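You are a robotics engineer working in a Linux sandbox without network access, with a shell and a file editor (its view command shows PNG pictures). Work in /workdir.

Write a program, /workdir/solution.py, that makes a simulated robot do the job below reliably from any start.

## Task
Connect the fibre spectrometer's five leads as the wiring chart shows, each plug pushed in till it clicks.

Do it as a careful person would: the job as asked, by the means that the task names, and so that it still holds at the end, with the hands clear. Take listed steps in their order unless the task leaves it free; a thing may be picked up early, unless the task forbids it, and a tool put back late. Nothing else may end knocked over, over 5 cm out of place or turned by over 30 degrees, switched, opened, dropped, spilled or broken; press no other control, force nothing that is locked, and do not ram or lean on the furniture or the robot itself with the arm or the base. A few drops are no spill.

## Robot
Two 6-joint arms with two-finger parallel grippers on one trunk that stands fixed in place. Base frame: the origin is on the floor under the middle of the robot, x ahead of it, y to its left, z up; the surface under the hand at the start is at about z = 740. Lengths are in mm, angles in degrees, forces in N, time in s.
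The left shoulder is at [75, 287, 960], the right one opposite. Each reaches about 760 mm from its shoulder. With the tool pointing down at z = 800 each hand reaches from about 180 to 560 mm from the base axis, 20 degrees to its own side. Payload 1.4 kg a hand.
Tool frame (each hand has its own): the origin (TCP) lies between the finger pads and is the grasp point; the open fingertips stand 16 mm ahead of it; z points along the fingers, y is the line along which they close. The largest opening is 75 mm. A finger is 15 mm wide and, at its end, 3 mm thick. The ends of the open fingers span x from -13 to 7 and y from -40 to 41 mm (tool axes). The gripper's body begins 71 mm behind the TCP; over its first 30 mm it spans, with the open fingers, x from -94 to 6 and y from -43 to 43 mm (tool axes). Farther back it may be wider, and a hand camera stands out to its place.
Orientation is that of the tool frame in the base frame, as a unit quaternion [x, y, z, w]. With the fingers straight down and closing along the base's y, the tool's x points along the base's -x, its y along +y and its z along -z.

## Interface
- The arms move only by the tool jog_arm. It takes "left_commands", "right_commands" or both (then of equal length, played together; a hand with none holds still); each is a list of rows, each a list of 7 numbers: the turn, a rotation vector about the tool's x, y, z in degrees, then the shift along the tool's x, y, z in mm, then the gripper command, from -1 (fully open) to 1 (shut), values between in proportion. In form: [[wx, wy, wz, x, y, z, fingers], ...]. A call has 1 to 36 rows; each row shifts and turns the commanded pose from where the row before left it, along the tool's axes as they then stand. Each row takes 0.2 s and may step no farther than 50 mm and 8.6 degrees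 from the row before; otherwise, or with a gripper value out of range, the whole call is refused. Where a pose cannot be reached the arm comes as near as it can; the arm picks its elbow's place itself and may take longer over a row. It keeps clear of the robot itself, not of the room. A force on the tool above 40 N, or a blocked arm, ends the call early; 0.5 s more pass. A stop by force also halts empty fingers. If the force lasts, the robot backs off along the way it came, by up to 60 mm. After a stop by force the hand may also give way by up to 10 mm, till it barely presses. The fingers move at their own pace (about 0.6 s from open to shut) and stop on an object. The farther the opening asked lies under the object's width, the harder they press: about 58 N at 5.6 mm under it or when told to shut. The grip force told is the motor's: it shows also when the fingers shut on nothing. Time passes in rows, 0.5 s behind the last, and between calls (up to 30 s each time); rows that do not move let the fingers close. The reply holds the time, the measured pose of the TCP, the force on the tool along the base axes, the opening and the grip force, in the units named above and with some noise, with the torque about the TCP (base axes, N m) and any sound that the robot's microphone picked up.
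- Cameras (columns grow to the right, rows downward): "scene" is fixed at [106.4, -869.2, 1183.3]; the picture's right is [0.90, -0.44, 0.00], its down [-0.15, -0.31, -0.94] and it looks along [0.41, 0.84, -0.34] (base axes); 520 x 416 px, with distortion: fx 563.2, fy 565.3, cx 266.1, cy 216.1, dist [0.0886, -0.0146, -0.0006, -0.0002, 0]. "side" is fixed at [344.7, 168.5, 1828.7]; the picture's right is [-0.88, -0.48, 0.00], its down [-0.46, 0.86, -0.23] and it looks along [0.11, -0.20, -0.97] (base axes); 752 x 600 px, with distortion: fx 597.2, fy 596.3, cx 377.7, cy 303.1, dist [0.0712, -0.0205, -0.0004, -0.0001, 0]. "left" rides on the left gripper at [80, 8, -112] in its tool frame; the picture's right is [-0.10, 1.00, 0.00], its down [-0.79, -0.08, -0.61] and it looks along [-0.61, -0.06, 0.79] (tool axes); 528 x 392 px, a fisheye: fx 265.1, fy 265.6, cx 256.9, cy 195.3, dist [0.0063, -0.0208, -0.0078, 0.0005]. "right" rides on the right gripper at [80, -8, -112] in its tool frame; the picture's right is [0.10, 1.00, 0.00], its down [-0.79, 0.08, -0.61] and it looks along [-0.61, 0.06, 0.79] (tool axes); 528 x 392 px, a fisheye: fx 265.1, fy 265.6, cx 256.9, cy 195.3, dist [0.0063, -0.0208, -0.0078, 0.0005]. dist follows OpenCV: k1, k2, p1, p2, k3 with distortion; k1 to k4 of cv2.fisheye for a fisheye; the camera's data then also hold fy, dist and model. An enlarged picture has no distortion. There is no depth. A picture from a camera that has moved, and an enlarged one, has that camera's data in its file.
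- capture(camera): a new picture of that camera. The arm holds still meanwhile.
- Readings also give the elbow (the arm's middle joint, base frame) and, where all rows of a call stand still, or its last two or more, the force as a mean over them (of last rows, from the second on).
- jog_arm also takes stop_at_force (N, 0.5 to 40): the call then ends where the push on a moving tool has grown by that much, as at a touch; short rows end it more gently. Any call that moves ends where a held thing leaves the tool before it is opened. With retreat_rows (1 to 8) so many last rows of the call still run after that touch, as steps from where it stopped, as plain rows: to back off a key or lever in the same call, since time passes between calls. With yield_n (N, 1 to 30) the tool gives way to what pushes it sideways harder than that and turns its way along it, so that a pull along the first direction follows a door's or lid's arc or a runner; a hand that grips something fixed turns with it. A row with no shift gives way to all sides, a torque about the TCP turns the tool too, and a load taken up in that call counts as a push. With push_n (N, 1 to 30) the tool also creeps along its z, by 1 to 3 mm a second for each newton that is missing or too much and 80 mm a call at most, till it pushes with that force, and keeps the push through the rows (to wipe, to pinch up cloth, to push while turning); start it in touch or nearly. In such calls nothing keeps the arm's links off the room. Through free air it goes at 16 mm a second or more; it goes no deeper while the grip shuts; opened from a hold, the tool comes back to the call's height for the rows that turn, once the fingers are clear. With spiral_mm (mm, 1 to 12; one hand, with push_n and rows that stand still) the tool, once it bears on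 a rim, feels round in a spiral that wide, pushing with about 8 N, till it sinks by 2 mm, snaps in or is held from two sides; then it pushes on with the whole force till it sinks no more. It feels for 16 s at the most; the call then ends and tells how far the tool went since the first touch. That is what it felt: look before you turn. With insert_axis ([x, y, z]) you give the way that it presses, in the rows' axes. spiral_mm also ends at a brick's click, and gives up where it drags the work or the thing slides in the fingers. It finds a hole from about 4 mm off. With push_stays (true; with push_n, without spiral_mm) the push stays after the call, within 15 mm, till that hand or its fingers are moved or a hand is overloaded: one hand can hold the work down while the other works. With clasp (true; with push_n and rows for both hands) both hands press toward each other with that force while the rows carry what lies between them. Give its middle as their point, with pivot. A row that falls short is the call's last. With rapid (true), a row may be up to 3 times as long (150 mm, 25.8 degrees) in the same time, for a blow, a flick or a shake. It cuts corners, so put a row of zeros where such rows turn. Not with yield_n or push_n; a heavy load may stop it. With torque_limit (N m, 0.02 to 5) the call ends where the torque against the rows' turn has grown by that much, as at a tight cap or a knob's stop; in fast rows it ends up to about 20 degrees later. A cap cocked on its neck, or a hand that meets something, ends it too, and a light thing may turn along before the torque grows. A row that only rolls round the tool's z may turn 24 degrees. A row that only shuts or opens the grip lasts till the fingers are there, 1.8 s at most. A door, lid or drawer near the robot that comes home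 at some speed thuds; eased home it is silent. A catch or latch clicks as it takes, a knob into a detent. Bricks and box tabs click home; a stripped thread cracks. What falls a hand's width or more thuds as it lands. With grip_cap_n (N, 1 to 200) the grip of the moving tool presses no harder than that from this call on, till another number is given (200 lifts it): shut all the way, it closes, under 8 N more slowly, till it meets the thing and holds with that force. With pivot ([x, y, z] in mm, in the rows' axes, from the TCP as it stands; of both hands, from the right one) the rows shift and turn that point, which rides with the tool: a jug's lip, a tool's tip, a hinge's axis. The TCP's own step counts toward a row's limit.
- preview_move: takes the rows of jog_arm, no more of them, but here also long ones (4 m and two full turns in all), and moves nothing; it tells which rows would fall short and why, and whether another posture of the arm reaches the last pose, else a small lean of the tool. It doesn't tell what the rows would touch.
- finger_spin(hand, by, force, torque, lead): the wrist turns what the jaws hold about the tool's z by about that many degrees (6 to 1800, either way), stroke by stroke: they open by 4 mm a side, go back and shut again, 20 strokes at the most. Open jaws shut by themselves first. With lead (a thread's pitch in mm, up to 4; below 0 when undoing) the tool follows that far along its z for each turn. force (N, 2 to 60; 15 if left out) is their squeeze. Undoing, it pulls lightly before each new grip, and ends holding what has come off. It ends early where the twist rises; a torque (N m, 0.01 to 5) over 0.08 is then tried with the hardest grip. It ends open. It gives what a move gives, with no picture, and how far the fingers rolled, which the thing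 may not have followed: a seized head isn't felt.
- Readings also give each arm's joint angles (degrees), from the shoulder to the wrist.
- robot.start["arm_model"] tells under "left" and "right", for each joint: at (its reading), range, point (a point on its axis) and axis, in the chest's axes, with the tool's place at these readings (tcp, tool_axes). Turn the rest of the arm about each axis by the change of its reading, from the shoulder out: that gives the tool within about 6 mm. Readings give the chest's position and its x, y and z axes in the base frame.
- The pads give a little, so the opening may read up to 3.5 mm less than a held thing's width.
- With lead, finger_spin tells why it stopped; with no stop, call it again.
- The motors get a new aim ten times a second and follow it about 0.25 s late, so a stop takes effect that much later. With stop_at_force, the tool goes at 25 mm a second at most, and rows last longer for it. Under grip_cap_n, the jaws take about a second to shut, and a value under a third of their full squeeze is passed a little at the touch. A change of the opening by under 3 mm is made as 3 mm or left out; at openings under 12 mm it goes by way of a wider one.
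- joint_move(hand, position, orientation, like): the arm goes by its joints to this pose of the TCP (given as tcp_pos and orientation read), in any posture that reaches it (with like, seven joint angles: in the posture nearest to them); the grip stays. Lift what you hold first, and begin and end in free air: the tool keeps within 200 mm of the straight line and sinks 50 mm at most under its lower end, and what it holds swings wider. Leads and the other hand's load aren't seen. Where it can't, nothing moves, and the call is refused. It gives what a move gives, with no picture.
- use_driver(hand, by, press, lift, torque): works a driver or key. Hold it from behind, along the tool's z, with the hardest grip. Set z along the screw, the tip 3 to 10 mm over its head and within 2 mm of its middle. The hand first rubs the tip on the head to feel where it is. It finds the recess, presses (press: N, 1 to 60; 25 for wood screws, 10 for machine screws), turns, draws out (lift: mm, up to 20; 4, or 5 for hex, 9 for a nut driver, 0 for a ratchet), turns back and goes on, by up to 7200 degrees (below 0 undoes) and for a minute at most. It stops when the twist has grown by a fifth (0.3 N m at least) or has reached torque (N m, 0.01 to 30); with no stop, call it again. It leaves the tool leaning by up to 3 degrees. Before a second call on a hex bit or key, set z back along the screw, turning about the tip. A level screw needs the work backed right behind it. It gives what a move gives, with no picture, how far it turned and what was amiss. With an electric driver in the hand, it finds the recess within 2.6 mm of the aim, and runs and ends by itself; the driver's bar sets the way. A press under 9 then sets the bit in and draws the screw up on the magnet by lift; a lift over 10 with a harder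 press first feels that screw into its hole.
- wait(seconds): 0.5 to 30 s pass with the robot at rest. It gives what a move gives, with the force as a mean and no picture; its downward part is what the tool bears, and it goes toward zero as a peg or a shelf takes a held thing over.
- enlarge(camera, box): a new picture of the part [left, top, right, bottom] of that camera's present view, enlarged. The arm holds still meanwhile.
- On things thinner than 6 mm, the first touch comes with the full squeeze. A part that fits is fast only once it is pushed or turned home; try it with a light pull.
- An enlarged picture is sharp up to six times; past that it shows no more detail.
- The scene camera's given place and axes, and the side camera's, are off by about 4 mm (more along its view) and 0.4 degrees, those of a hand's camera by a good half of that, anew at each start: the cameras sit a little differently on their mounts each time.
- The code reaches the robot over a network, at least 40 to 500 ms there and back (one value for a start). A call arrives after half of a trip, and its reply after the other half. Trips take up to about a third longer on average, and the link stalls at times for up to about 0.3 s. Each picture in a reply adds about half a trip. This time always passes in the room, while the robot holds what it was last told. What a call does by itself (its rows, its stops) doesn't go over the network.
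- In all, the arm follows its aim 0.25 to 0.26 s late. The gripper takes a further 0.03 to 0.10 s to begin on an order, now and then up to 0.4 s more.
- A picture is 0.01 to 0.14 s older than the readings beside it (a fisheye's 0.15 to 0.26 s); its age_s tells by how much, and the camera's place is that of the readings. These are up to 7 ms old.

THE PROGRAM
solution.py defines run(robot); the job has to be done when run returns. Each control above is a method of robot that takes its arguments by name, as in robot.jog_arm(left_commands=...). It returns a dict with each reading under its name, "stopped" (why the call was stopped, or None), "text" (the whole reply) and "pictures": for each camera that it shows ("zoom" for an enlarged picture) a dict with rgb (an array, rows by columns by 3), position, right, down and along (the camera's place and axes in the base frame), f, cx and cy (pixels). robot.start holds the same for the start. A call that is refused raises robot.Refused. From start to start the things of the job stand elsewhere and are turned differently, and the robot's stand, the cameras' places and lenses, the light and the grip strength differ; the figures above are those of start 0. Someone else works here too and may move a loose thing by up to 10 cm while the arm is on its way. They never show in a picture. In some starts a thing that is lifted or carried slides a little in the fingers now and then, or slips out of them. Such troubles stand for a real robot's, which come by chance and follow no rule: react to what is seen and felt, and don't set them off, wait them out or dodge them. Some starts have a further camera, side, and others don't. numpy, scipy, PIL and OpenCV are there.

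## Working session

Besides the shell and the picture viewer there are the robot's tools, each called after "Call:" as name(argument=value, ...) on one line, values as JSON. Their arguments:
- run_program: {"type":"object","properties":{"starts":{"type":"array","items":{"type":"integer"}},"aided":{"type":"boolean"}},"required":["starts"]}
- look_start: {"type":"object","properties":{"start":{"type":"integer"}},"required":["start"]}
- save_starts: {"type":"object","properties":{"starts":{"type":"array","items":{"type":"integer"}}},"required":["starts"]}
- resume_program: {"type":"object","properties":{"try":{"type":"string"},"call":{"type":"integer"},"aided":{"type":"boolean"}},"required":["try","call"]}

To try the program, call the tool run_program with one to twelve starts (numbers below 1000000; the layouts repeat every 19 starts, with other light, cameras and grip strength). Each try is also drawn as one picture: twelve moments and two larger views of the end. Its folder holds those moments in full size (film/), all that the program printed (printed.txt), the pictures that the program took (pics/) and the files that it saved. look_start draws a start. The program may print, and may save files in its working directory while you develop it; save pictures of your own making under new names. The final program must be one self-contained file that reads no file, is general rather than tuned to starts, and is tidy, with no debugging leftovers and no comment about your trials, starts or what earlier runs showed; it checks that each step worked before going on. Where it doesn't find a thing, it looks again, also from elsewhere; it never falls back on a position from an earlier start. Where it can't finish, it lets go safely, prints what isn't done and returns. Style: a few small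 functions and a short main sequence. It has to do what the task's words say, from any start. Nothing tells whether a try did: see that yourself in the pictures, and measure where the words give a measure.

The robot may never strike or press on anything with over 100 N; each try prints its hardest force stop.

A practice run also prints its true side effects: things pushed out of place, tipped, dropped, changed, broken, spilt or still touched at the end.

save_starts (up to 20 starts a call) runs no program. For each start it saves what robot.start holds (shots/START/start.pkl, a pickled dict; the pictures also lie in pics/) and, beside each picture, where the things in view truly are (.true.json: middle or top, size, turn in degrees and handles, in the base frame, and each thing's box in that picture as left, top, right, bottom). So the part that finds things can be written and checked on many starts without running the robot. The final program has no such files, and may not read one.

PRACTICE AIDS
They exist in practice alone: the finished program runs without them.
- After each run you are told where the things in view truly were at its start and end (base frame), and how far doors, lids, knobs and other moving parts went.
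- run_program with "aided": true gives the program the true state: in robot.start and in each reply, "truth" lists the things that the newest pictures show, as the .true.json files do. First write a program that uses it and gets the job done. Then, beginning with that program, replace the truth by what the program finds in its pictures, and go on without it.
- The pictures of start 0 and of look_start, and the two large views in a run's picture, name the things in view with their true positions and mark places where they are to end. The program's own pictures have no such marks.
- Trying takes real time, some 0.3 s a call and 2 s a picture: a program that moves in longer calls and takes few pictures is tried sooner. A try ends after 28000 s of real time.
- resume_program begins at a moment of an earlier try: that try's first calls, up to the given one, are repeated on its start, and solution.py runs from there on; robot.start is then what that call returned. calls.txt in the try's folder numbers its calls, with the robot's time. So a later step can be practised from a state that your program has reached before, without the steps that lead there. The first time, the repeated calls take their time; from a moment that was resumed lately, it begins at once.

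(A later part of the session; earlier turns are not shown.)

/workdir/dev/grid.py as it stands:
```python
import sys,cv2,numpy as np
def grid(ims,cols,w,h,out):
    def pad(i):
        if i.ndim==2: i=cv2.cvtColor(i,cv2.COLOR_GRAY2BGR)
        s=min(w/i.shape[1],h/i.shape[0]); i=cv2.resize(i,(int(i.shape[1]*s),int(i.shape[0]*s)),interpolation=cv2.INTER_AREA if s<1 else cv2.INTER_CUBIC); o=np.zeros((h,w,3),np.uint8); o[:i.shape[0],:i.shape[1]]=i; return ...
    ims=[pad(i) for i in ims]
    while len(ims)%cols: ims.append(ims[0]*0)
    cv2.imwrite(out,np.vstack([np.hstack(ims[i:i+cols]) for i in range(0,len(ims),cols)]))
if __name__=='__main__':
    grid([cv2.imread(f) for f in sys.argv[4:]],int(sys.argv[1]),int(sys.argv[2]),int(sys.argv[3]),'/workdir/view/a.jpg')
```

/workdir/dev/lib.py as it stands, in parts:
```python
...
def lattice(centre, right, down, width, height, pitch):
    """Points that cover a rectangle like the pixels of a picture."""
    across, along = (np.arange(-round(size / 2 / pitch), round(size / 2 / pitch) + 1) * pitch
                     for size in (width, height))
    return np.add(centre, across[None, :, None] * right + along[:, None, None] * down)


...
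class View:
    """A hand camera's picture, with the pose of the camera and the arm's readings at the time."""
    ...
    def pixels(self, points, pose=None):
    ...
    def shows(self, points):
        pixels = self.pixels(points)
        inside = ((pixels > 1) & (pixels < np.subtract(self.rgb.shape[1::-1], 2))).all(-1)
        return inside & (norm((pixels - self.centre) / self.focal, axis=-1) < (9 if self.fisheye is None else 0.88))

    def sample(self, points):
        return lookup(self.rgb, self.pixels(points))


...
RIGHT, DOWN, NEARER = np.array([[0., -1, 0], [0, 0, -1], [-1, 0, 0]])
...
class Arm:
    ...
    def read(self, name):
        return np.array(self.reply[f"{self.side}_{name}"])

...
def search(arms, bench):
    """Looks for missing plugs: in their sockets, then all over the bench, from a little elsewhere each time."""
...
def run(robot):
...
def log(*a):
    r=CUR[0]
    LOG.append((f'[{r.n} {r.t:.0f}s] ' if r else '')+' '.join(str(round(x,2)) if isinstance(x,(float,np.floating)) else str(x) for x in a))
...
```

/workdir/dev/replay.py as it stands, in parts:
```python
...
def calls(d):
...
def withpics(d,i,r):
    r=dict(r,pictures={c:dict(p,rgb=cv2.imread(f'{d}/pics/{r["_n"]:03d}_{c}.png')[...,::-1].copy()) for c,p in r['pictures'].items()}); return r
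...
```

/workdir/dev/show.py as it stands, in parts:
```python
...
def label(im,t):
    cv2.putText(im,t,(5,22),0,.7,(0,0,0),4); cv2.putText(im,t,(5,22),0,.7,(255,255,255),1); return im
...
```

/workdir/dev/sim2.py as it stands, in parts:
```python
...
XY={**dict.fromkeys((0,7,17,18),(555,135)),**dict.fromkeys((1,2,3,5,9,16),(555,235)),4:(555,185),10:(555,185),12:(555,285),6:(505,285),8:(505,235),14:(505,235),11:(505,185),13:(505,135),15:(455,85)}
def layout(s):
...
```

```bash
cd /workdir; cat > dev/odd.py <<'E'
import sys,subprocess,re
for l in subprocess.run(['python3','/workdir/dev/brief.py',*sys.argv[1:]],capture_output=True,text=True).stdout.splitlines():
    l=re.sub(r'( k-?\d\.\d/\d\.\d){10} \[\d+ real.*','',l); l=re.sub(r' \[\d+ wider.*?\]\]','',l)
    if not re.fullmatch(r'\d+ \w \w+ \S+ \S+ \w+ c\([^)]*\)( h\([^)]*\) !snap F\S+ k\S+)?',l): print(l[:260])
E
python3 dev/brief.py 023_start39 023_start41 023_start52 | sed 's/ \[[0-9]* wider[^]]*\]\]//g; s/ h([^)]*) !snap F[^ ]* k[^ ]*$/ ok/' | cut -c1-240
```

```text
023_start39
96 r blue (-80,-300,12) G30,0,0 SHIFT c(1,-0,0 1.0)
120 l black (-38,174,6) G46,0,0 POWER c(1,-0,-1 0.6) ok
167 l black (-50,268,20) G46,0,0 OUT c(2,0,0 0.9) ok
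212 l orange (-56,-68,-6) G46,0,0 LIGHT P2.0 c(2,-0,-0 0.9) ok
260 l orange (-67,-164,-7) G46,0,0 IN c(2,0,-0 1.0) ok
314 l green (-147,-215,-22) G46,0,0 SYNC c(2,0,0 1.0) ok
359 r blue (-98,-332,-1) G46,0,0 OUT c(3,0,1 0.9) h(-1,0.4,7 0.7) !snap F18@2.3(-24,5) k3.8/0.3 k0.4/0.8
410 r blue (-58,-392,2) G46,0,0 FIBRE c(2,0,-0 1.0) ok
459 r red (-44,-488,-16) G46,0,0 DATA c(2,0,0 0.9) ok
508 r red (-70,-581,-16) G46,0,0 DATA c(2,0,-0 0.9) h(-1,0.8,-1 0.7) !snap F21@1.7(-22,4) k0.4/1.0 k-
582 l green (-174,-323,-86) G46,0,0 SHUTTER P4.0 c(1,-0,0 0.8) h(0,-2.2,17 0.3) h(-0,-2.1,16 0.2) h(-1,-2.0,17 0.2) [601 FAILED the green plug has slipped] k- k-
627 l green (-55,-90,-26) G46,4,0 SHUTTER c(6,-7,-17 0.3) [637 FAILED the fingers did not close on the green plug alone] k-
649 l green (-53,-91,-31) G30,0,-20 SHIFT c(-2,-1,7 0.7)
670 l green (-61,-95,-26) G30,0,-20 SHIFT c(-2,-1,-1 1.0)
692 l green (-61,-97,-27) G30,0,-20 SHIFT c(-2,-1,-1 1.0)
713 l green (-62,-97,-30) G30,0,-20 SHIFT c(-1,-1,-1 1.0)
734 l green (-61,-95,-29) G30,0,-20 SHIFT c(-1,-1,-1 1.0)
755 l green (-64,-97,-30) G30,0,-20 SHIFT c(-1,-1,-1 1.0)
776 l green (-61,-96,-28) G30,0,-20 SHIFT c(-1,-1,-1 1.0)
797 l green (-63,-96,-27) G30,0,-20 SHIFT c(-1,-1,-1 1.0)
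818 l green (-62,-94,-27) G30,0,-20 SHIFT c(-1,-1,-1 1.0)
839 l green (-62,-95,-28) G30,0,-20 SHIFT c(-1,-1,-0 1.0)
860 l green (-62,-94,-26) G30,0,-20 SHIFT c(-0,-1,-0 1.0)
881 l green (-63,-93,-26) G30,0,-20 SHIFT c(-1,-1,-1 1.0)
902 l green (-63,-94,-26) G30,0,-20 SHIFT c(-1,-1,-0 1.0)
923 l green (-64,-95,-27) G30,0,-20 SHIFT c(-1,-1,-0 1.0)
944 l green (-62,-94,-26) G30,0,-20 SHIFT c(-1,-1,-0 1.0)
965 l green (-63,-95,-27) G30,0,-20 SHIFT c(-0,-1,-0 1.0)
986 l green (-63,-95,-26) G30,0,-20 SHIFT c(-1,-0,-0 1.0)
1007 l green (-62,-94,-26) G30,0,-20 SHIFT c(-1,-1,-0 1.0)
1028 l green (-63,-94,-26) G30,0,-20 SHIFT c(-1,-1,-0 1.0)
1049 l green (-63,-94,-25) G30,0,-20 SHIFT c(-0,-1,-0 1.0)
1070 l green (-63,-93,-25) G30,0,-20 SHIFT c(-1,-1,-0 1.0)
1091 l green (-65,-92,-24) G30,0,-20 SHIFT c(-1,-1,0 1.0)
1112 l green (-62,-95,-26) G30,0,-20 SHIFT c(-0,-1,-0 1.0)
1133 l green (-64,-95,-25) G30,0,-20 SHIFT c(-0,-1,0 1.0)
1154 l green (-66,-93,-24) G30,0,-20 SHIFT c(-0,-0,-0 1.0)
1175 l green (-62,-95,-25) G30,0,-20 SHIFT c(0,-1,-0 1.0) [1193 real 2049.1 cpu 120.34]
023_start41
98 r green (-103,-230,25) G30,0,0 SHIFT c(2,1,-0 1.0)
126 r blue (-100,-319,12) G10,0,35 SHIFT P1.0 c(-0,0,-0 1.0)
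151 r red (-41,-542,-15) G30,0,0 SHIFT c(0,0,0 1.0)
175 r blue (-83,-283,4) G30,0,0 SHIFT P0.9 c(2,-0,0 1.0)
202 r green (-103,-277,-55) G30,0,0 SHIFT P0.8 c(3,-1,0 0.9)
229 r green (-103,-285,-12) G30,0,0 SHIFT P1.0 c(3,0,0 1.0)
261 l orange (-170,28,-18) G46,0,0 LIGHT c(2,-0,0 1.0) ok
310 l black (-117,136,43) G46,0,0 POWER c(1,-1,-0 1.0) ok
363 l black (-178,220,38) G46,0,0 OUT c(1,0,0 1.0) ok
409 r red (-59,-648,-15) G46,0,0 DATA c(1,-0,-0 1.0) ok
458 r blue (-114,-274,39) G46,0,0 OUT P0.8 c(1,1,-0 1.0) ok
505 r blue (-131,-398,-24) G46,0,0 FIBRE c(2,1,-0 1.0) ok
551 r red (-16,-450,0) G46,0,0 DATA c(-1,0,0 1.0) ok
601 l green (-143,-140,-5) G46,0,0 SHUTTER P1.0 c(1,0,0 1.0) h(0,0.7,-0 0.7) !snap F18@1.3(-24,5) k0.1/1.0 k- k-
696 l orange (-200,-59,-93) G46,0,0 IN c(3,-0,0 1.0) h(1,0.2,-1 0.7) !snap F18@1.2(-22,3) k-0.1/1.0 k- k-
809 r green (-34,-251,-55) G46,0,35 SHIFT P1.0 c(-2,1,8 1.0)
830 r green (-53,-272,-41) G46,0,0 SYNC P0.3 c(2,2,5 0.9) h(2,-0.8,22 0.4) h(2,-0.7,23 0.5) !None stopped in row 14 (right hand): the force on the tool p [848 FAILED the right arm could not finish a move] k- k- [880 resync [-6.91 0.77 3.96 
978 r green (-58,-266,15) G46,4,0 SYNC c(0,0,-7 0.7) [988 FAILED the fingers did not close on the green plug alone] k- k- [1048 real 1544.13 cpu 119.55]
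023_start52
115 l orange (-41,-82,-5) G46,0,0 SHIFT c(2,-0,0 1.0)
149 r red (-49,-523,-1) G46,0,0 DATA c(1,-0,-0 1.0) ok
199 r red (-46,-427,-2) G46,0,0 DATA c(0,0,-0 1.0) ok
244 r blue (-42,-336,7) G46,0,0 FIBRE c(2,0,-0 1.0) ok
296 r green (-87,-201,24) G46,0,0 SYNC c(1,0,-1 1.0) h(-0,0.7,-1 0.8) F15@-11.7(-17,4) ok
379 l green (-122,-110,33) G46,0,0 SHUTTER c(-0,1,-0 1.0) ok
436 l orange (-122,-37,2) G46,0,0 IN c(2,-0,0 1.0) ok
486 l orange (-32,12,1) G46,0,0 LIGHT c(1,-0,-0 1.0) ok
536 l black (-34,173,-23) G46,0,0 POWER c(2,-1,-1 0.6) ok
580 l black (4,256,12) G46,4,-20 OUT c(-8,2,-3 0.8) h(2,-0.7,3 0.3) h(2,-0.7,3 0.3) h(1,-0.7,3 0.3) [601 FAILED the black plug has slipped] k-14.7/0.1
618 r blue (-27,-289,9) G46,8,-20 OUT P1.0 c(-2,-0,-1 0.9) h(0,3.2,4 0.2) h(1,1.3,7 0.3) h(1,1.3,7 0.3) [639 FAILED the blue plug has slipped] k-
656 l black (-45,247,12) G46,4,0 OUT c(2,0,-0 0.9) h(0,-0.4,-1 0.6) !snap F15@3.0(-22,7) k1.6/0.8 k- k- k- k- k- k- k- [913 real 1233.32 cpu 87.68]
```

```bash
cd /workdir/dev; cat > sv.py <<'E'
# survey pictures (whole captures from high up) of a run in a range of calls
from replay import *
from show import label
from grid import grid
out=[]
for a in sys.argv[3:]:
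    if 'start' in a: d='/workdir/runs/'+a; c=calls(d); continue
    lo,hi=map(int,a.split('-'))
    for n in range(lo,hi+1):
        if c[n][0]=='capture':
            for k,p in withpics(d,n,c[n][2])['pictures'].items():
                if p['position'][2]>1015: out.append(label(p['rgb'][::-1,::-1,::-1][150:,90:440].copy(),f'{n}'))
grid(out,int(sys.argv[1]),int(sys.argv[2]),int(int(sys.argv[2])*.692),'/workdir/view/a.jpg')
E
python3 sv.py 4 350 023_start41 80-260 452-458 803-830; grep -E "seen" ../runs/023_start41/log.txt | head -16 | cut -c1-110
```

```text
[39 43s] seen black [-177.  222.] [-165.95  225.22    5.56   -0.75    0.57   18.07] 0.9 
[40 43s] seen black [-147.  130.] [-135.53  134.38    6.59   16.87   -0.07   20.01] 0.77 
[44 48s] seen orange [-171.   28.] [-156.82   24.23    6.18   -0.9     0.96  -17.53] 1.0 
[45 48s] seen green [-145. -144.] [-131.44 -137.55    6.33    0.59    0.01   25.54] 0.98 
[86 98s] seen black [-185. -394.] [-196.18 -389.55    6.53    1.64    0.52  168.74] 0.0 
[87 98s] seen green [-103. -230.] [ -89.89 -223.73    6.21    0.08    0.01   24.91] 0.96 
[88 98s] seen blue [-103. -306.] [ -90.36 -309.46    5.95    0.05    0.93  -15.24] 1.0 
[89 98s] seen blue [-131. -398.] [-118.17 -401.74    6.42    0.26    0.29  -16.39] 1.0 
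[93 104s] seen red [ -15. -448.] [  -3.8  -452.27    7.04    0.05    0.06  -14.33] 1.0 
[94 104s] seen red [ -39. -542.] [ -27.33 -545.03    6.05    0.76    0.38  -14.46] 1.0 
[98 112s] seen green [-101.   -229.63] [ -90.   -224.34    5.7    -0.13    0.72   25.11] 0.99 
[115 136s] seen black [ -91.   -332.71] [-111.49 -334.31    6.56    0.17    3.25  156.57] 0.0 
[116 136s] seen black [-127.   -334.71] [-137.53 -319.19    6.4     2.6   -10.02  162.86] 0.0 
[117 136s] seen green [-143.   -142.71] [-131.15 -136.96    6.07   -0.77    1.08   25.88] 0.89 
[118 136s] seen green [ -97.   -344.71] [ -85.34 -349.84    5.26    0.     -0.33  -23.23] 0.98 
[119 136s] seen blue [-131.   -398.71] [-118.25 -402.03    6.44   -0.46    0.3   -16.48] 1.0 
```

View /workdir/view/a.jpg

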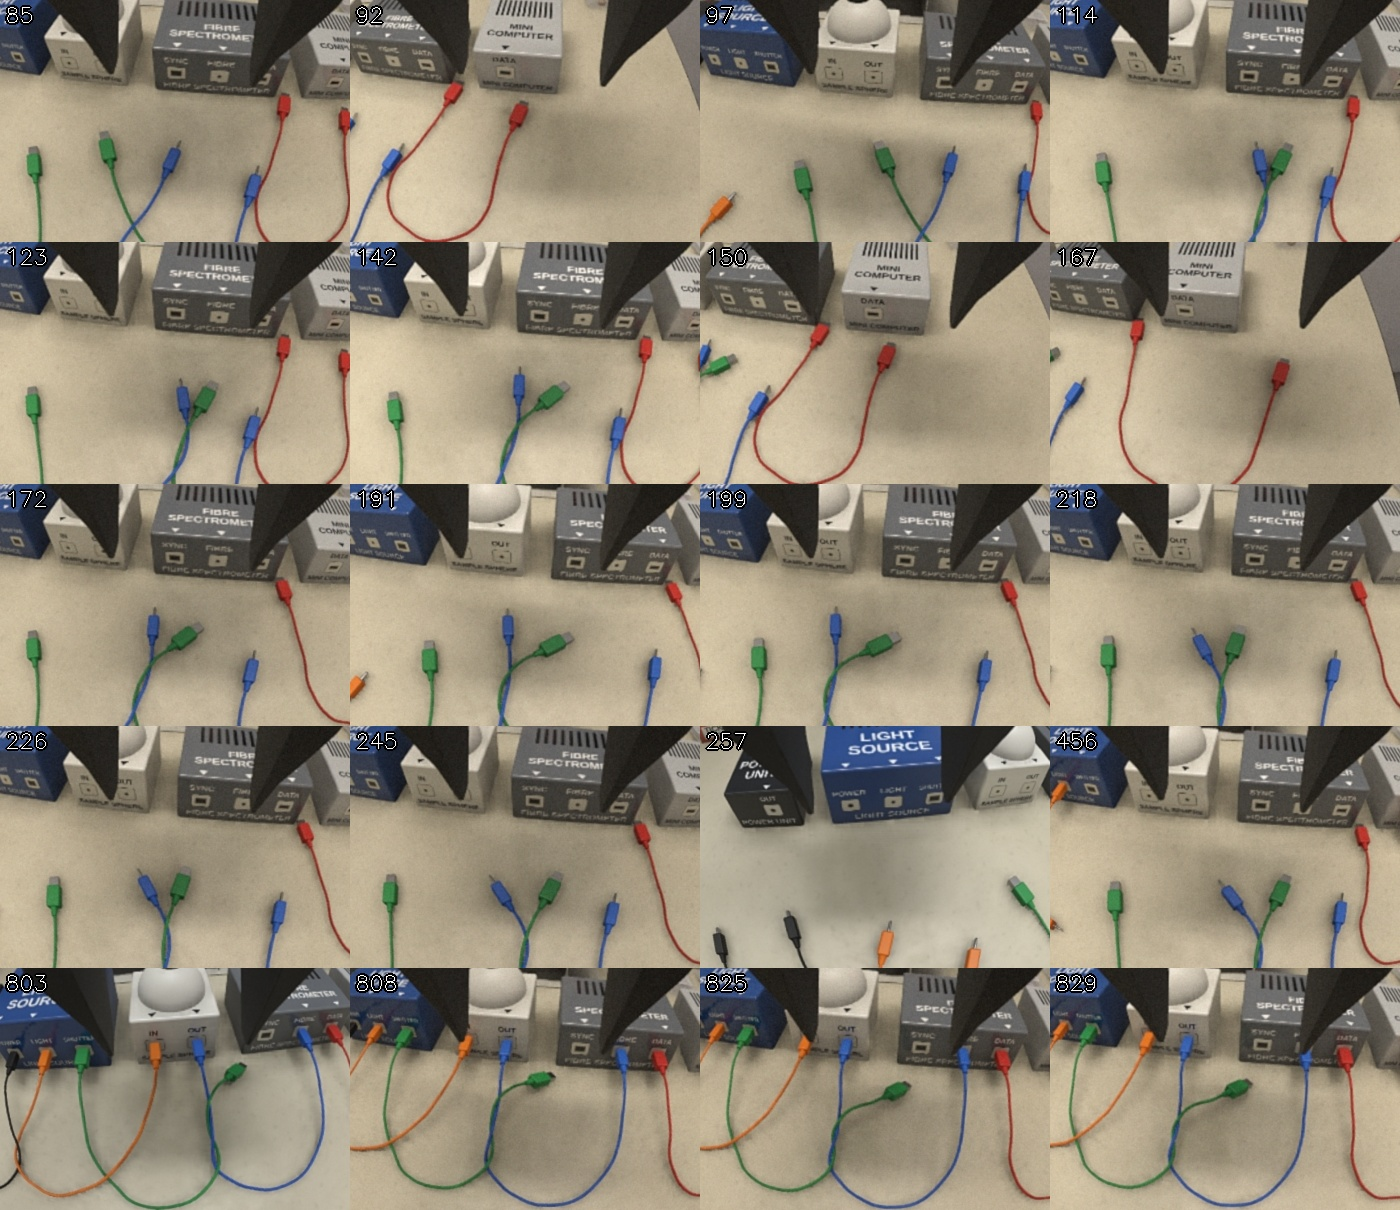

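```bash
cd /workdir/dev; cat > cross.py <<'E'
from sim2 import *
from replay import calls,withpics
from show import label
from grid import grid
def U(a,b,D):
    pa,pb=complex(a[1],a[2]),complex(b[1],b[2]); w=np.exp(1j*np.radians((a[3]+b[3])/2)); s=np.arange(0,D-48,4)
    return np.r_[pa-s*w,(pa+pb)/2-(D-48)*w+48j*w*np.exp(1j*np.linspace(0,np.pi,38)),pb-s[::-1]*w]
out=[]
for s in range(19):
    L=layout(s); Us=[U(L[2*i],L[2*i+1],212 if i==2 else 205) for i in range(5)]; X,Y=XY[s]
    ds=[d for d in glob.glob('/workdir/runs/0[12]*') if int(d.split('start')[1])%19==s and d.split('/')[-1][:3] in('015','017','018','023')]
    for i in range(4):
        g=abs(Us[i][:,None]-Us[i+1])
        if g.min()>4: continue
        a,b=np.nonzero(g<4); k=b.argmin(); p=Us[i+1][b[k]]; P=np.array([p.real+X,p.imag+Y,744]); best=(0,)
        for d in ds[-2:]:
            c=calls(d); first=int(re.search(r'\[(\d+) \S+ STEP',open(d+'/log.txt').read())[1])
            for n,(name,_,r) in enumerate(c[:first+1]):
                for cam,q in r['pictures'].items():
                    if cam=='zoom': continue
                    v=View(dict(q,rgb=np.zeros((600,752,3) if cam=='side' else (392,528,3))))
                    ring=P+np.array([[50,0,0],[-50,0,0],[0,50,0],[0,-50,0]]); u=v.pixels(ring)
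                    sc=np.sqrt(abs(np.linalg.det([u[0]-u[1],u[2]-u[3]])))/100*(1 if cam in('side','scene') or v.pixels(P)[1]<165 else .3)
                    if v.shows(P+.5*(ring-P)).all() and sc>best[0]: best=(sc,d,n,cam,r)
        _,d,n,cam,r=best; v=View(withpics(d,n,r)['pictures'][cam])
        im=v.sample(lattice(P,RIGHT,NEARER,130,130,.65))
        out.append(label(im[...,::-1].clip(0,255).astype(np.uint8).copy(),f'{s} {"KOGBR"[i:i+2]} {4*(len(Us[i])-a[k])} {4*b[k]}'))
print(len(out)); grid(out,7,200,200,'/workdir/view/a.jpg')
E
python3 cross.py
```

```text
Traceback (most recent call last):
  File "/workdir/dev/cross.py", line 17, in <module>
    c=calls(d); first=int(re.search(r'\[(\d+) \S+ STEP',open(d+'/log.txt').read())[1])
                          ~~~~~~~~~~~~~~~~~~~~~~~~~~~~~~~~~~~~~~~~~~~~~~~~~~~~~~~~^^^
TypeError: 'NoneType' object is not subscriptable
```

View /workdir/view/a.jpg

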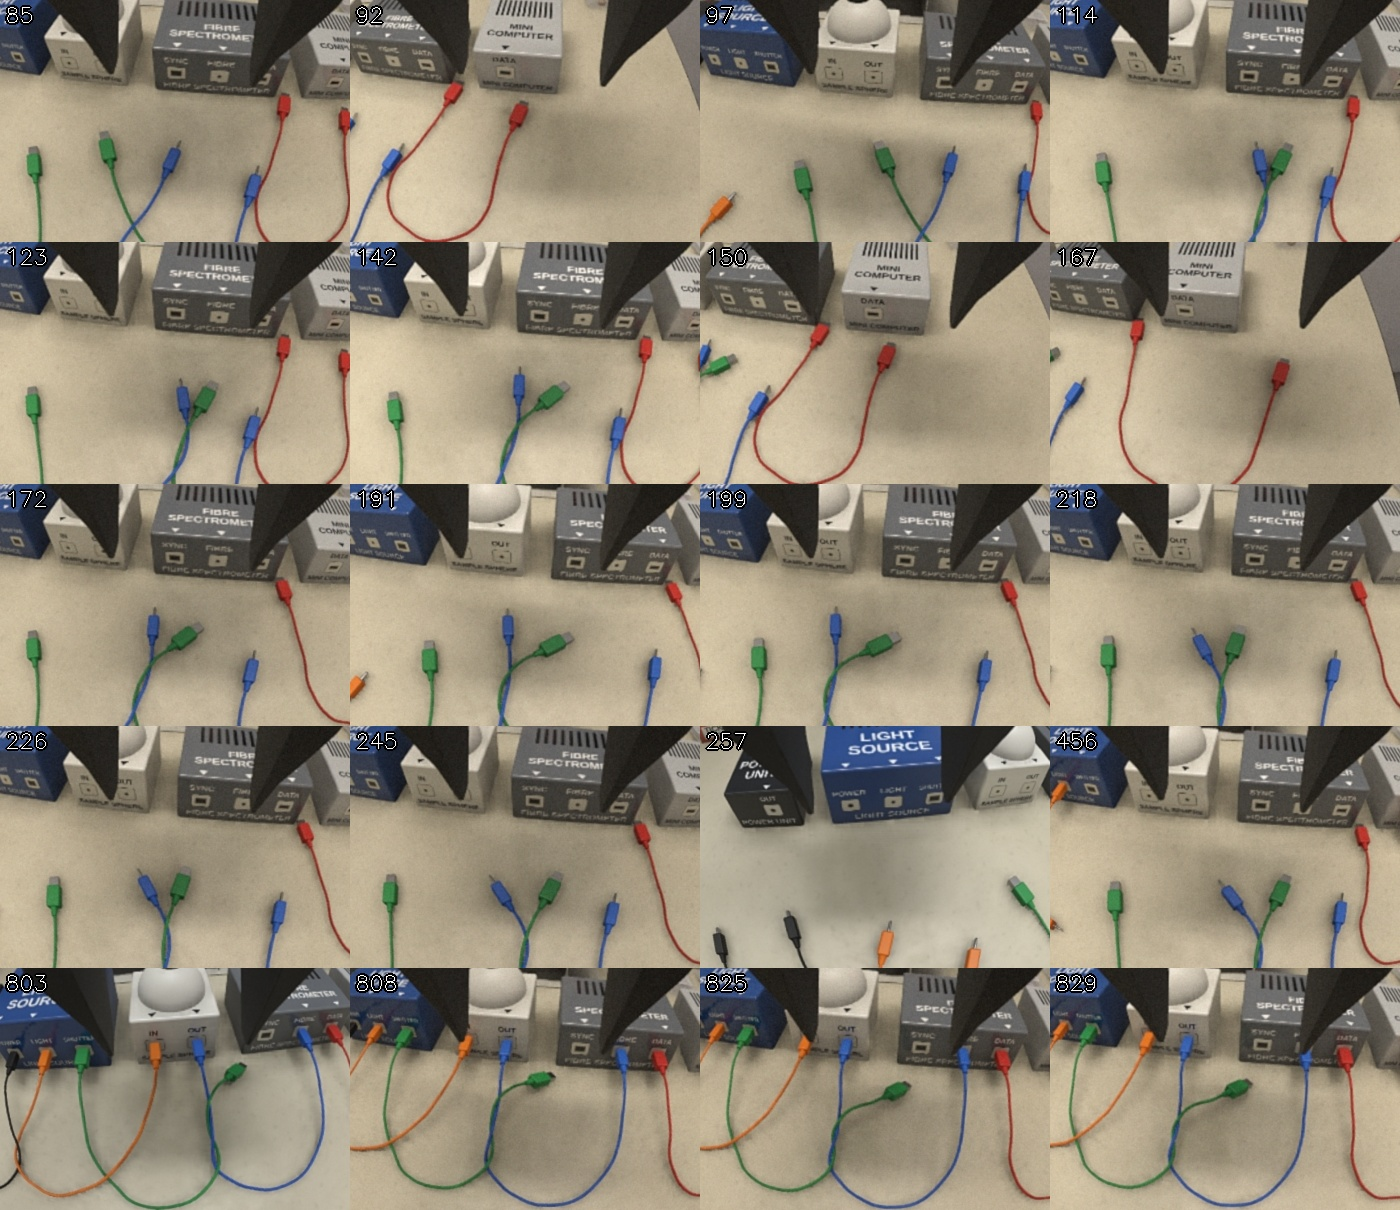

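```bash
cd /workdir; wc -l src/*; cat src/10_core.py src/20_row.py
```

```text
  144 src/10_core.py
  115 src/20_row.py
  179 src/30_plug.py
  253 src/40_arm.py
  124 src/50_survey.py
  185 src/60_plan.py
  194 src/70_hands.py
   70 src/80_run.py
 1264 total
"""Connects the fibre spectrometer's five leads as the wiring chart shows.

The units are screwed down in one row, so their fronts serve as the reference for everything. The row frame has
its origin on the bench under the LIGHT socket, x into the units, y to the left and z up. Each hand camera finds
its own pose in that frame, and with it the error of its arm's readings. Lengths are in mm, angles in degrees.
"""
from collections import Counter, namedtuple
from contextlib import suppress
from functools import cache
from itertools import islice, product

import cv2
import numpy as np
from numpy.linalg import inv, norm
from scipy import ndimage
from scipy.spatial.transform import Rotation

Unit = namedtuple("Unit", "left right height colour")
Socket = namedtuple("Socket", "colour name y")

UNITS = [Unit(222, 126, 75, (50, 50, 48)), Unit(83, -83, 100, (50, 70, 115)), Unit(-123, -231, 85, (135, 135, 130)),
         Unit(-272, -438, 80, (68, 70, 72)), Unit(-480, -588, 75, (108, 110, 112))]
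CHART = [Socket("black", "power unit OUT", 160), Socket("black", "light source POWER", 55),
         Socket("orange", "light source LIGHT", 0), Socket("orange", "sample sphere IN", -150),
         Socket("green", "light source SHUTTER", -55), Socket("green", "spectrometer SYNC", -299.2),
         Socket("blue", "sample sphere OUT", -205), Socket("blue", "spectrometer FIBRE", -355),
         Socket("red", "spectrometer DATA", -410), Socket("red", "mini computer DATA", -520)]
HOLES = {"black": (6.8, 6.8, 3.4), "orange": (4.8, 4.8, 2.4), "green": (13.5, 9.5, 0), "blue": (4.8, 4.8, 2.4),
         "red": (13.5, 6, 0)}
SOCKET_Z = 40
BENCH_Z = 740


class Failed(Exception):
    """A step did not work."""


# ---------------------------------------------------------------- geometry

def frame(shift=(0, 0, 0), turn=(0, 0, 0)):
    """The pose with this origin and rotation vector."""
    pose = np.eye(4)
    pose[:3, :3] = cv2.Rodrigues(np.radians(np.array(turn, float)))[0]
    pose[:3, 3] = shift
    return pose


def from_axes(origin, axes):
    return frame(origin, Rotation.from_matrix(np.transpose(axes)).as_rotvec(degrees=True))


def nudge(six):
    return frame(six[:3], six[3:])


def between(a, b):
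    """The nudge that takes pose a to pose b."""
    step = inv(a) @ b
    return np.r_[step[:3, 3], Rotation.from_matrix(step[:3, :3]).as_rotvec(degrees=True)]


def place(pose, points):
    return np.asarray(points, float) @ pose[:3, :3].T + pose[:3, 3]


def tool_pose(point, lean, yaw=0):
    """The tool at this point, its fingers leaning forward from straight down."""
    return frame(point, (0, 0, yaw)) @ frame(turn=(0, 180 - lean, 0))


def jacobian(function, x):
    base = function(x)
    return np.stack([(function(x + step) - base) * 100 for step in np.eye(len(x)) / 100], -1)


def fit(misfit, covariance, scales, start=0):
    """Robust least squares with a prior about zero; misfit gives one row per measurement, in sigmas."""
    x, prior = np.zeros(len(covariance)) + start, inv(covariance)
    for scale in scales:
        error, slope = misfit(x), jacobian(misfit, x)
        weight = 1 / (1 + (error ** 2).sum(1) / scale ** 2)
        information = prior + np.einsum("n,nki,nkj->ij", weight, slope, slope)
        x = x - np.linalg.solve(information, prior @ x + np.einsum("n,nki,nk->i", weight, slope, error))
    return x, inv(information)


def lattice(centre, right, down, width, height, pitch):
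    """Points that cover a rectangle like the pixels of a picture."""
    across, along = (np.arange(-round(size / 2 / pitch), round(size / 2 / pitch) + 1) * pitch
                     for size in (width, height))
    return np.add(centre, across[None, :, None] * right + along[:, None, None] * down)


def lookup(image, pixels):
    return cv2.remap(image, pixels.astype(np.float32), None, cv2.INTER_LINEAR, borderMode=cv2.BORDER_REPLICATE)


def peak_offset(before, at, after):
    return (before - after) / (2 * np.minimum(before - 2 * at + after, -1e-9))


def best_match(image, pattern):
    """How well a pattern matches, and where: in pixels to the right of and below the middle of the image."""
    match = cv2.matchTemplate(image, pattern, cv2.TM_CCOEFF_NORMED)
    _, best, _, (column, row) = cv2.minMaxLoc(match)
    if not (0 < row < match.shape[0] - 1 and 0 < column < match.shape[1] - 1):
        return 0, 0, 0
    return (best, column + peak_offset(*match[row, column - 1:column + 2]) - match.shape[1] // 2,
            row + peak_offset(*match[row - 1:row + 2, column]) - match.shape[0] // 2)


class View:
    """A hand camera's picture, with the pose of the camera and the arm's readings at the time."""

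    def __init__(self, picture, tool=None, angles=None, white=1):
        self.rgb = picture["rgb"].astype(np.float32)
        self.tool, self.angles, self.white = tool, angles, white
        self.focal = np.array([picture["f"], picture.get("fy", picture["f"])])
        self.fisheye = picture["dist"] if picture.get("model") == "fisheye" else None
        self.centre = np.array([picture["cx"], picture["cy"]]) - (0 if self.fisheye is None else 0.5)
        self.pose = from_axes(picture["position"], [picture[axis] for axis in ("right", "down", "along")])

    def pixels(self, points, pose=None):
        local = place(inv(self.pose if pose is None else pose), points)
        if self.fisheye is None:
            return local[..., :2] / np.maximum(local[..., 2:], 1) * self.focal + self.centre
        radius = norm(local[..., :2], axis=-1, keepdims=True) + 1e-9
        angle = np.minimum(np.arctan2(radius, local[..., 2:]), 1.4)
        bent = angle + sum(k * angle ** (2 * i + 3) for i, k in enumerate(self.fisheye))
        return local[..., :2] / radius * bent * self.focal + self.centre

    def scale(self, point):
        """Pixels to the mm at this point."""
        return self.focal[0] / norm(point - self.pose[:3, 3])

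    def shows(self, points):
        pixels = self.pixels(points)
        inside = ((pixels > 1) & (pixels < np.subtract(self.rgb.shape[1::-1], 2))).all(-1)
        return inside & (norm((pixels - self.centre) / self.focal, axis=-1) < (9 if self.fisheye is None else 0.88))

    def sample(self, points):
        return lookup(self.rgb, self.pixels(points))


# ---------------------------------------------------------------- finding the row of units

Mark = namedtuple("Mark", "centre down grey blur")
RIGHT, DOWN, NEARER = np.array([[0., -1, 0], [0, 0, -1], [-1, 0, 0]])
MARK_PITCH = 0.3


def rounded(y, z, width, height, radius, pitch):
    """How much of each pixel a rounded rectangle covers."""
    a, b = abs(y) - width / 2 + radius, abs(z) - height / 2 + radius
    distance = np.hypot(np.maximum(a, 0), np.maximum(b, 0)) + np.minimum(np.maximum(a, b), 0) - radius
    return np.clip(0.5 - distance / pitch, 0, 1)[..., None]


def draw_fronts(points, pitch):
    """The colours of the units' fronts, without their lettering."""
    y, z = points[..., 1], points[..., 2] - SOCKET_Z
    image = np.full(points.shape, 90.)
    for unit in UNITS:
        image[(y < unit.left) & (y > unit.right)] = unit.colour
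    for socket in CHART:
        for shape, grey in ((24.2, 22.2, 3.2), 40), ((23.2, 21.2, 2.8), 135), (HOLES[socket.colour], 45):
            image += (grey - image) * rounded(y - socket.y, z, *shape, pitch)
    return image.astype(np.float32)


def known_marks():
    """Each socket's plate, and the arrow above it on the unit's top."""
    marks = []
    for socket in CHART:
        unit = next(unit for unit in UNITS if unit.right < socket.y < unit.left)
        centre = np.array([0, socket.y, SOCKET_Z])
        plate = draw_fronts(lattice(centre, RIGHT, DOWN, 29, 27, MARK_PITCH), MARK_PITCH)
        x, y, _ = np.moveaxis(lattice((9.5, 0, 0), RIGHT, NEARER, 18, 11, MARK_PITCH), -1, 0)
        arrow = ((x < 12.3) & (abs(y) < (x - 5) * 0.69)).astype(np.float32)
        marks += [Mark(centre, DOWN, plate.mean(-1), 0),
                  Mark(np.array([9.5, socket.y, unit.height]), NEARER, arrow if unit.colour[0] < 90 else -arrow, 0)]
    return marks


def pixel_size(view, centre, down):
    """How many mm of a face one pixel covers, across and downward."""
    pixels = view.pixels([centre, centre + RIGHT, centre + down])
    return 1 / (norm(pixels[1:] - pixels[0], axis=1) + 1e-6)


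def find_mark(view, mark, reach):
    """The pixel at which a mark shows, within reach mm of where it is expected, and how sure that is; or None."""
    size = pixel_size(view, mark.centre, mark.down)
    height, width = (np.array(mark.grey.shape) - 1) * MARK_PITCH
    corners = [mark.centre + a * width * RIGHT + b * height * mark.down for a, b in product((-.5, .5), repeat=2)]
    facing = (view.pose[:3, 3] - mark.centre) @ np.cross(mark.down, RIGHT) > 0
    if not facing or size.max() > height / 6 or not view.shows(corners).all():
        return None
    seen = view.sample(lattice(mark.centre, RIGHT, mark.down, width + 2 * reach, height + 2 * reach, MARK_PITCH))
    blur = 0.8 * np.sqrt(np.maximum(size ** 2 - mark.blur ** 2, 0.01)) / MARK_PITCH
    best, across, along = best_match(seen.mean(-1), cv2.GaussianBlur(mark.grey, (0, 0), blur[0], sigmaY=blur[1]))
    if best < 0.8:
        return None
    pixel = view.pixels(mark.centre + (across * RIGHT + along * mark.down) * MARK_PITCH)
    return pixel, 0.15 + 0.08 / size.min() + 2 * (1 - best)


def learn_lettering(view, marks):
    """Adds patches of the lettering in a registered view to the marks; they stay in sight when plugs hide plates."""
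    for unit, z in product(UNITS, (16, 62)):
        for y in np.arange(unit.right + 13, unit.left - 12, 11):
            centre = np.array([0., y, z])
            points = lattice(centre, RIGHT, DOWN, 16, 13, MARK_PITCH)
            if view.shows(points).all() and all(norm(mark.centre - centre) > 1 for mark in marks):
                grey = view.sample(points).mean(-1)
                borders = np.r_[grey[:3], grey[-3:]]
                if grey.std() > max(0.12 * grey.mean(), 3 * borders.std()):
                    marks.append(Mark(centre, DOWN, grey, pixel_size(view, centre, DOWN)))


def locate(view, marks, covariance, hint=None):
    """Corrects the view's pose by the marks in it. Gives the nudge, its covariance and how many marks agree."""
    guess, step, spread, agreeing = view.pose, np.zeros(6), covariance, 0
    centres = np.array([mark.centre for mark in marks])
    slope = jacobian(lambda six: place(guess @ nudge(six) @ inv(guess), centres), step)
    if hint is not None:
        view.pose = hint
    for _ in range(3):
        reach = np.clip(3 * np.sqrt(np.einsum("nki,ij,nkj->n", slope, spread, slope)), 2, 16)
        found = [(mark.centre, *hit) for mark, far in zip(marks, reach) if (hit := find_mark(view, mark, far))]
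        if len(found) < 2:
            break
        points, pixels, sigmas = map(np.array, zip(*found))

        def misfit(six):
            return (view.pixels(points, guess @ nudge(six)) - pixels) / sigmas[:, None]
        step, spread = fit(misfit, covariance, (30, 10, 5, 2.5, 2.5))
        agreeing = int((norm(misfit(step), axis=1) < 3).sum())
        view.pose = guess @ nudge(step)
        view.found = (points, pixels, sigmas, misfit(step))  # DEV
    return step, spread, agreeing


def search_unit(view, unit):
    """Likely poses of the camera in the row frame, the best first, from a view whose pose is in the base frame."""
    middle = np.array([0, (unit.left + unit.right) / 2, SOCKET_Z])

    def detail(image):
        return cv2.GaussianBlur(image, (0, 0), 1) - 0.7 * cv2.GaussianBlur(image, (0, 0), 8)
    pattern = detail(draw_fronts(lattice(middle, RIGHT, DOWN, 150, 36, 2), 2))
    guesses = []
    for x, roll in product(range(380, 660, 12), (-5, 0, 5)):
        rolled = frame((x, view.pose[1, 3], BENCH_Z + SOCKET_Z), (roll, 0, 0))
        seen = view.sample(place(rolled, lattice((0, 0, 0), RIGHT, DOWN, 640, 180, 2)))
        best, across, along = best_match(detail(seen), pattern)
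        guesses.append((best, inv(rolled @ frame(2 * (across * RIGHT + along * DOWN) - middle)) @ view.pose))
    return [pose for _, pose in sorted(guesses, key=lambda guess: -guess[0])[:4]]
```

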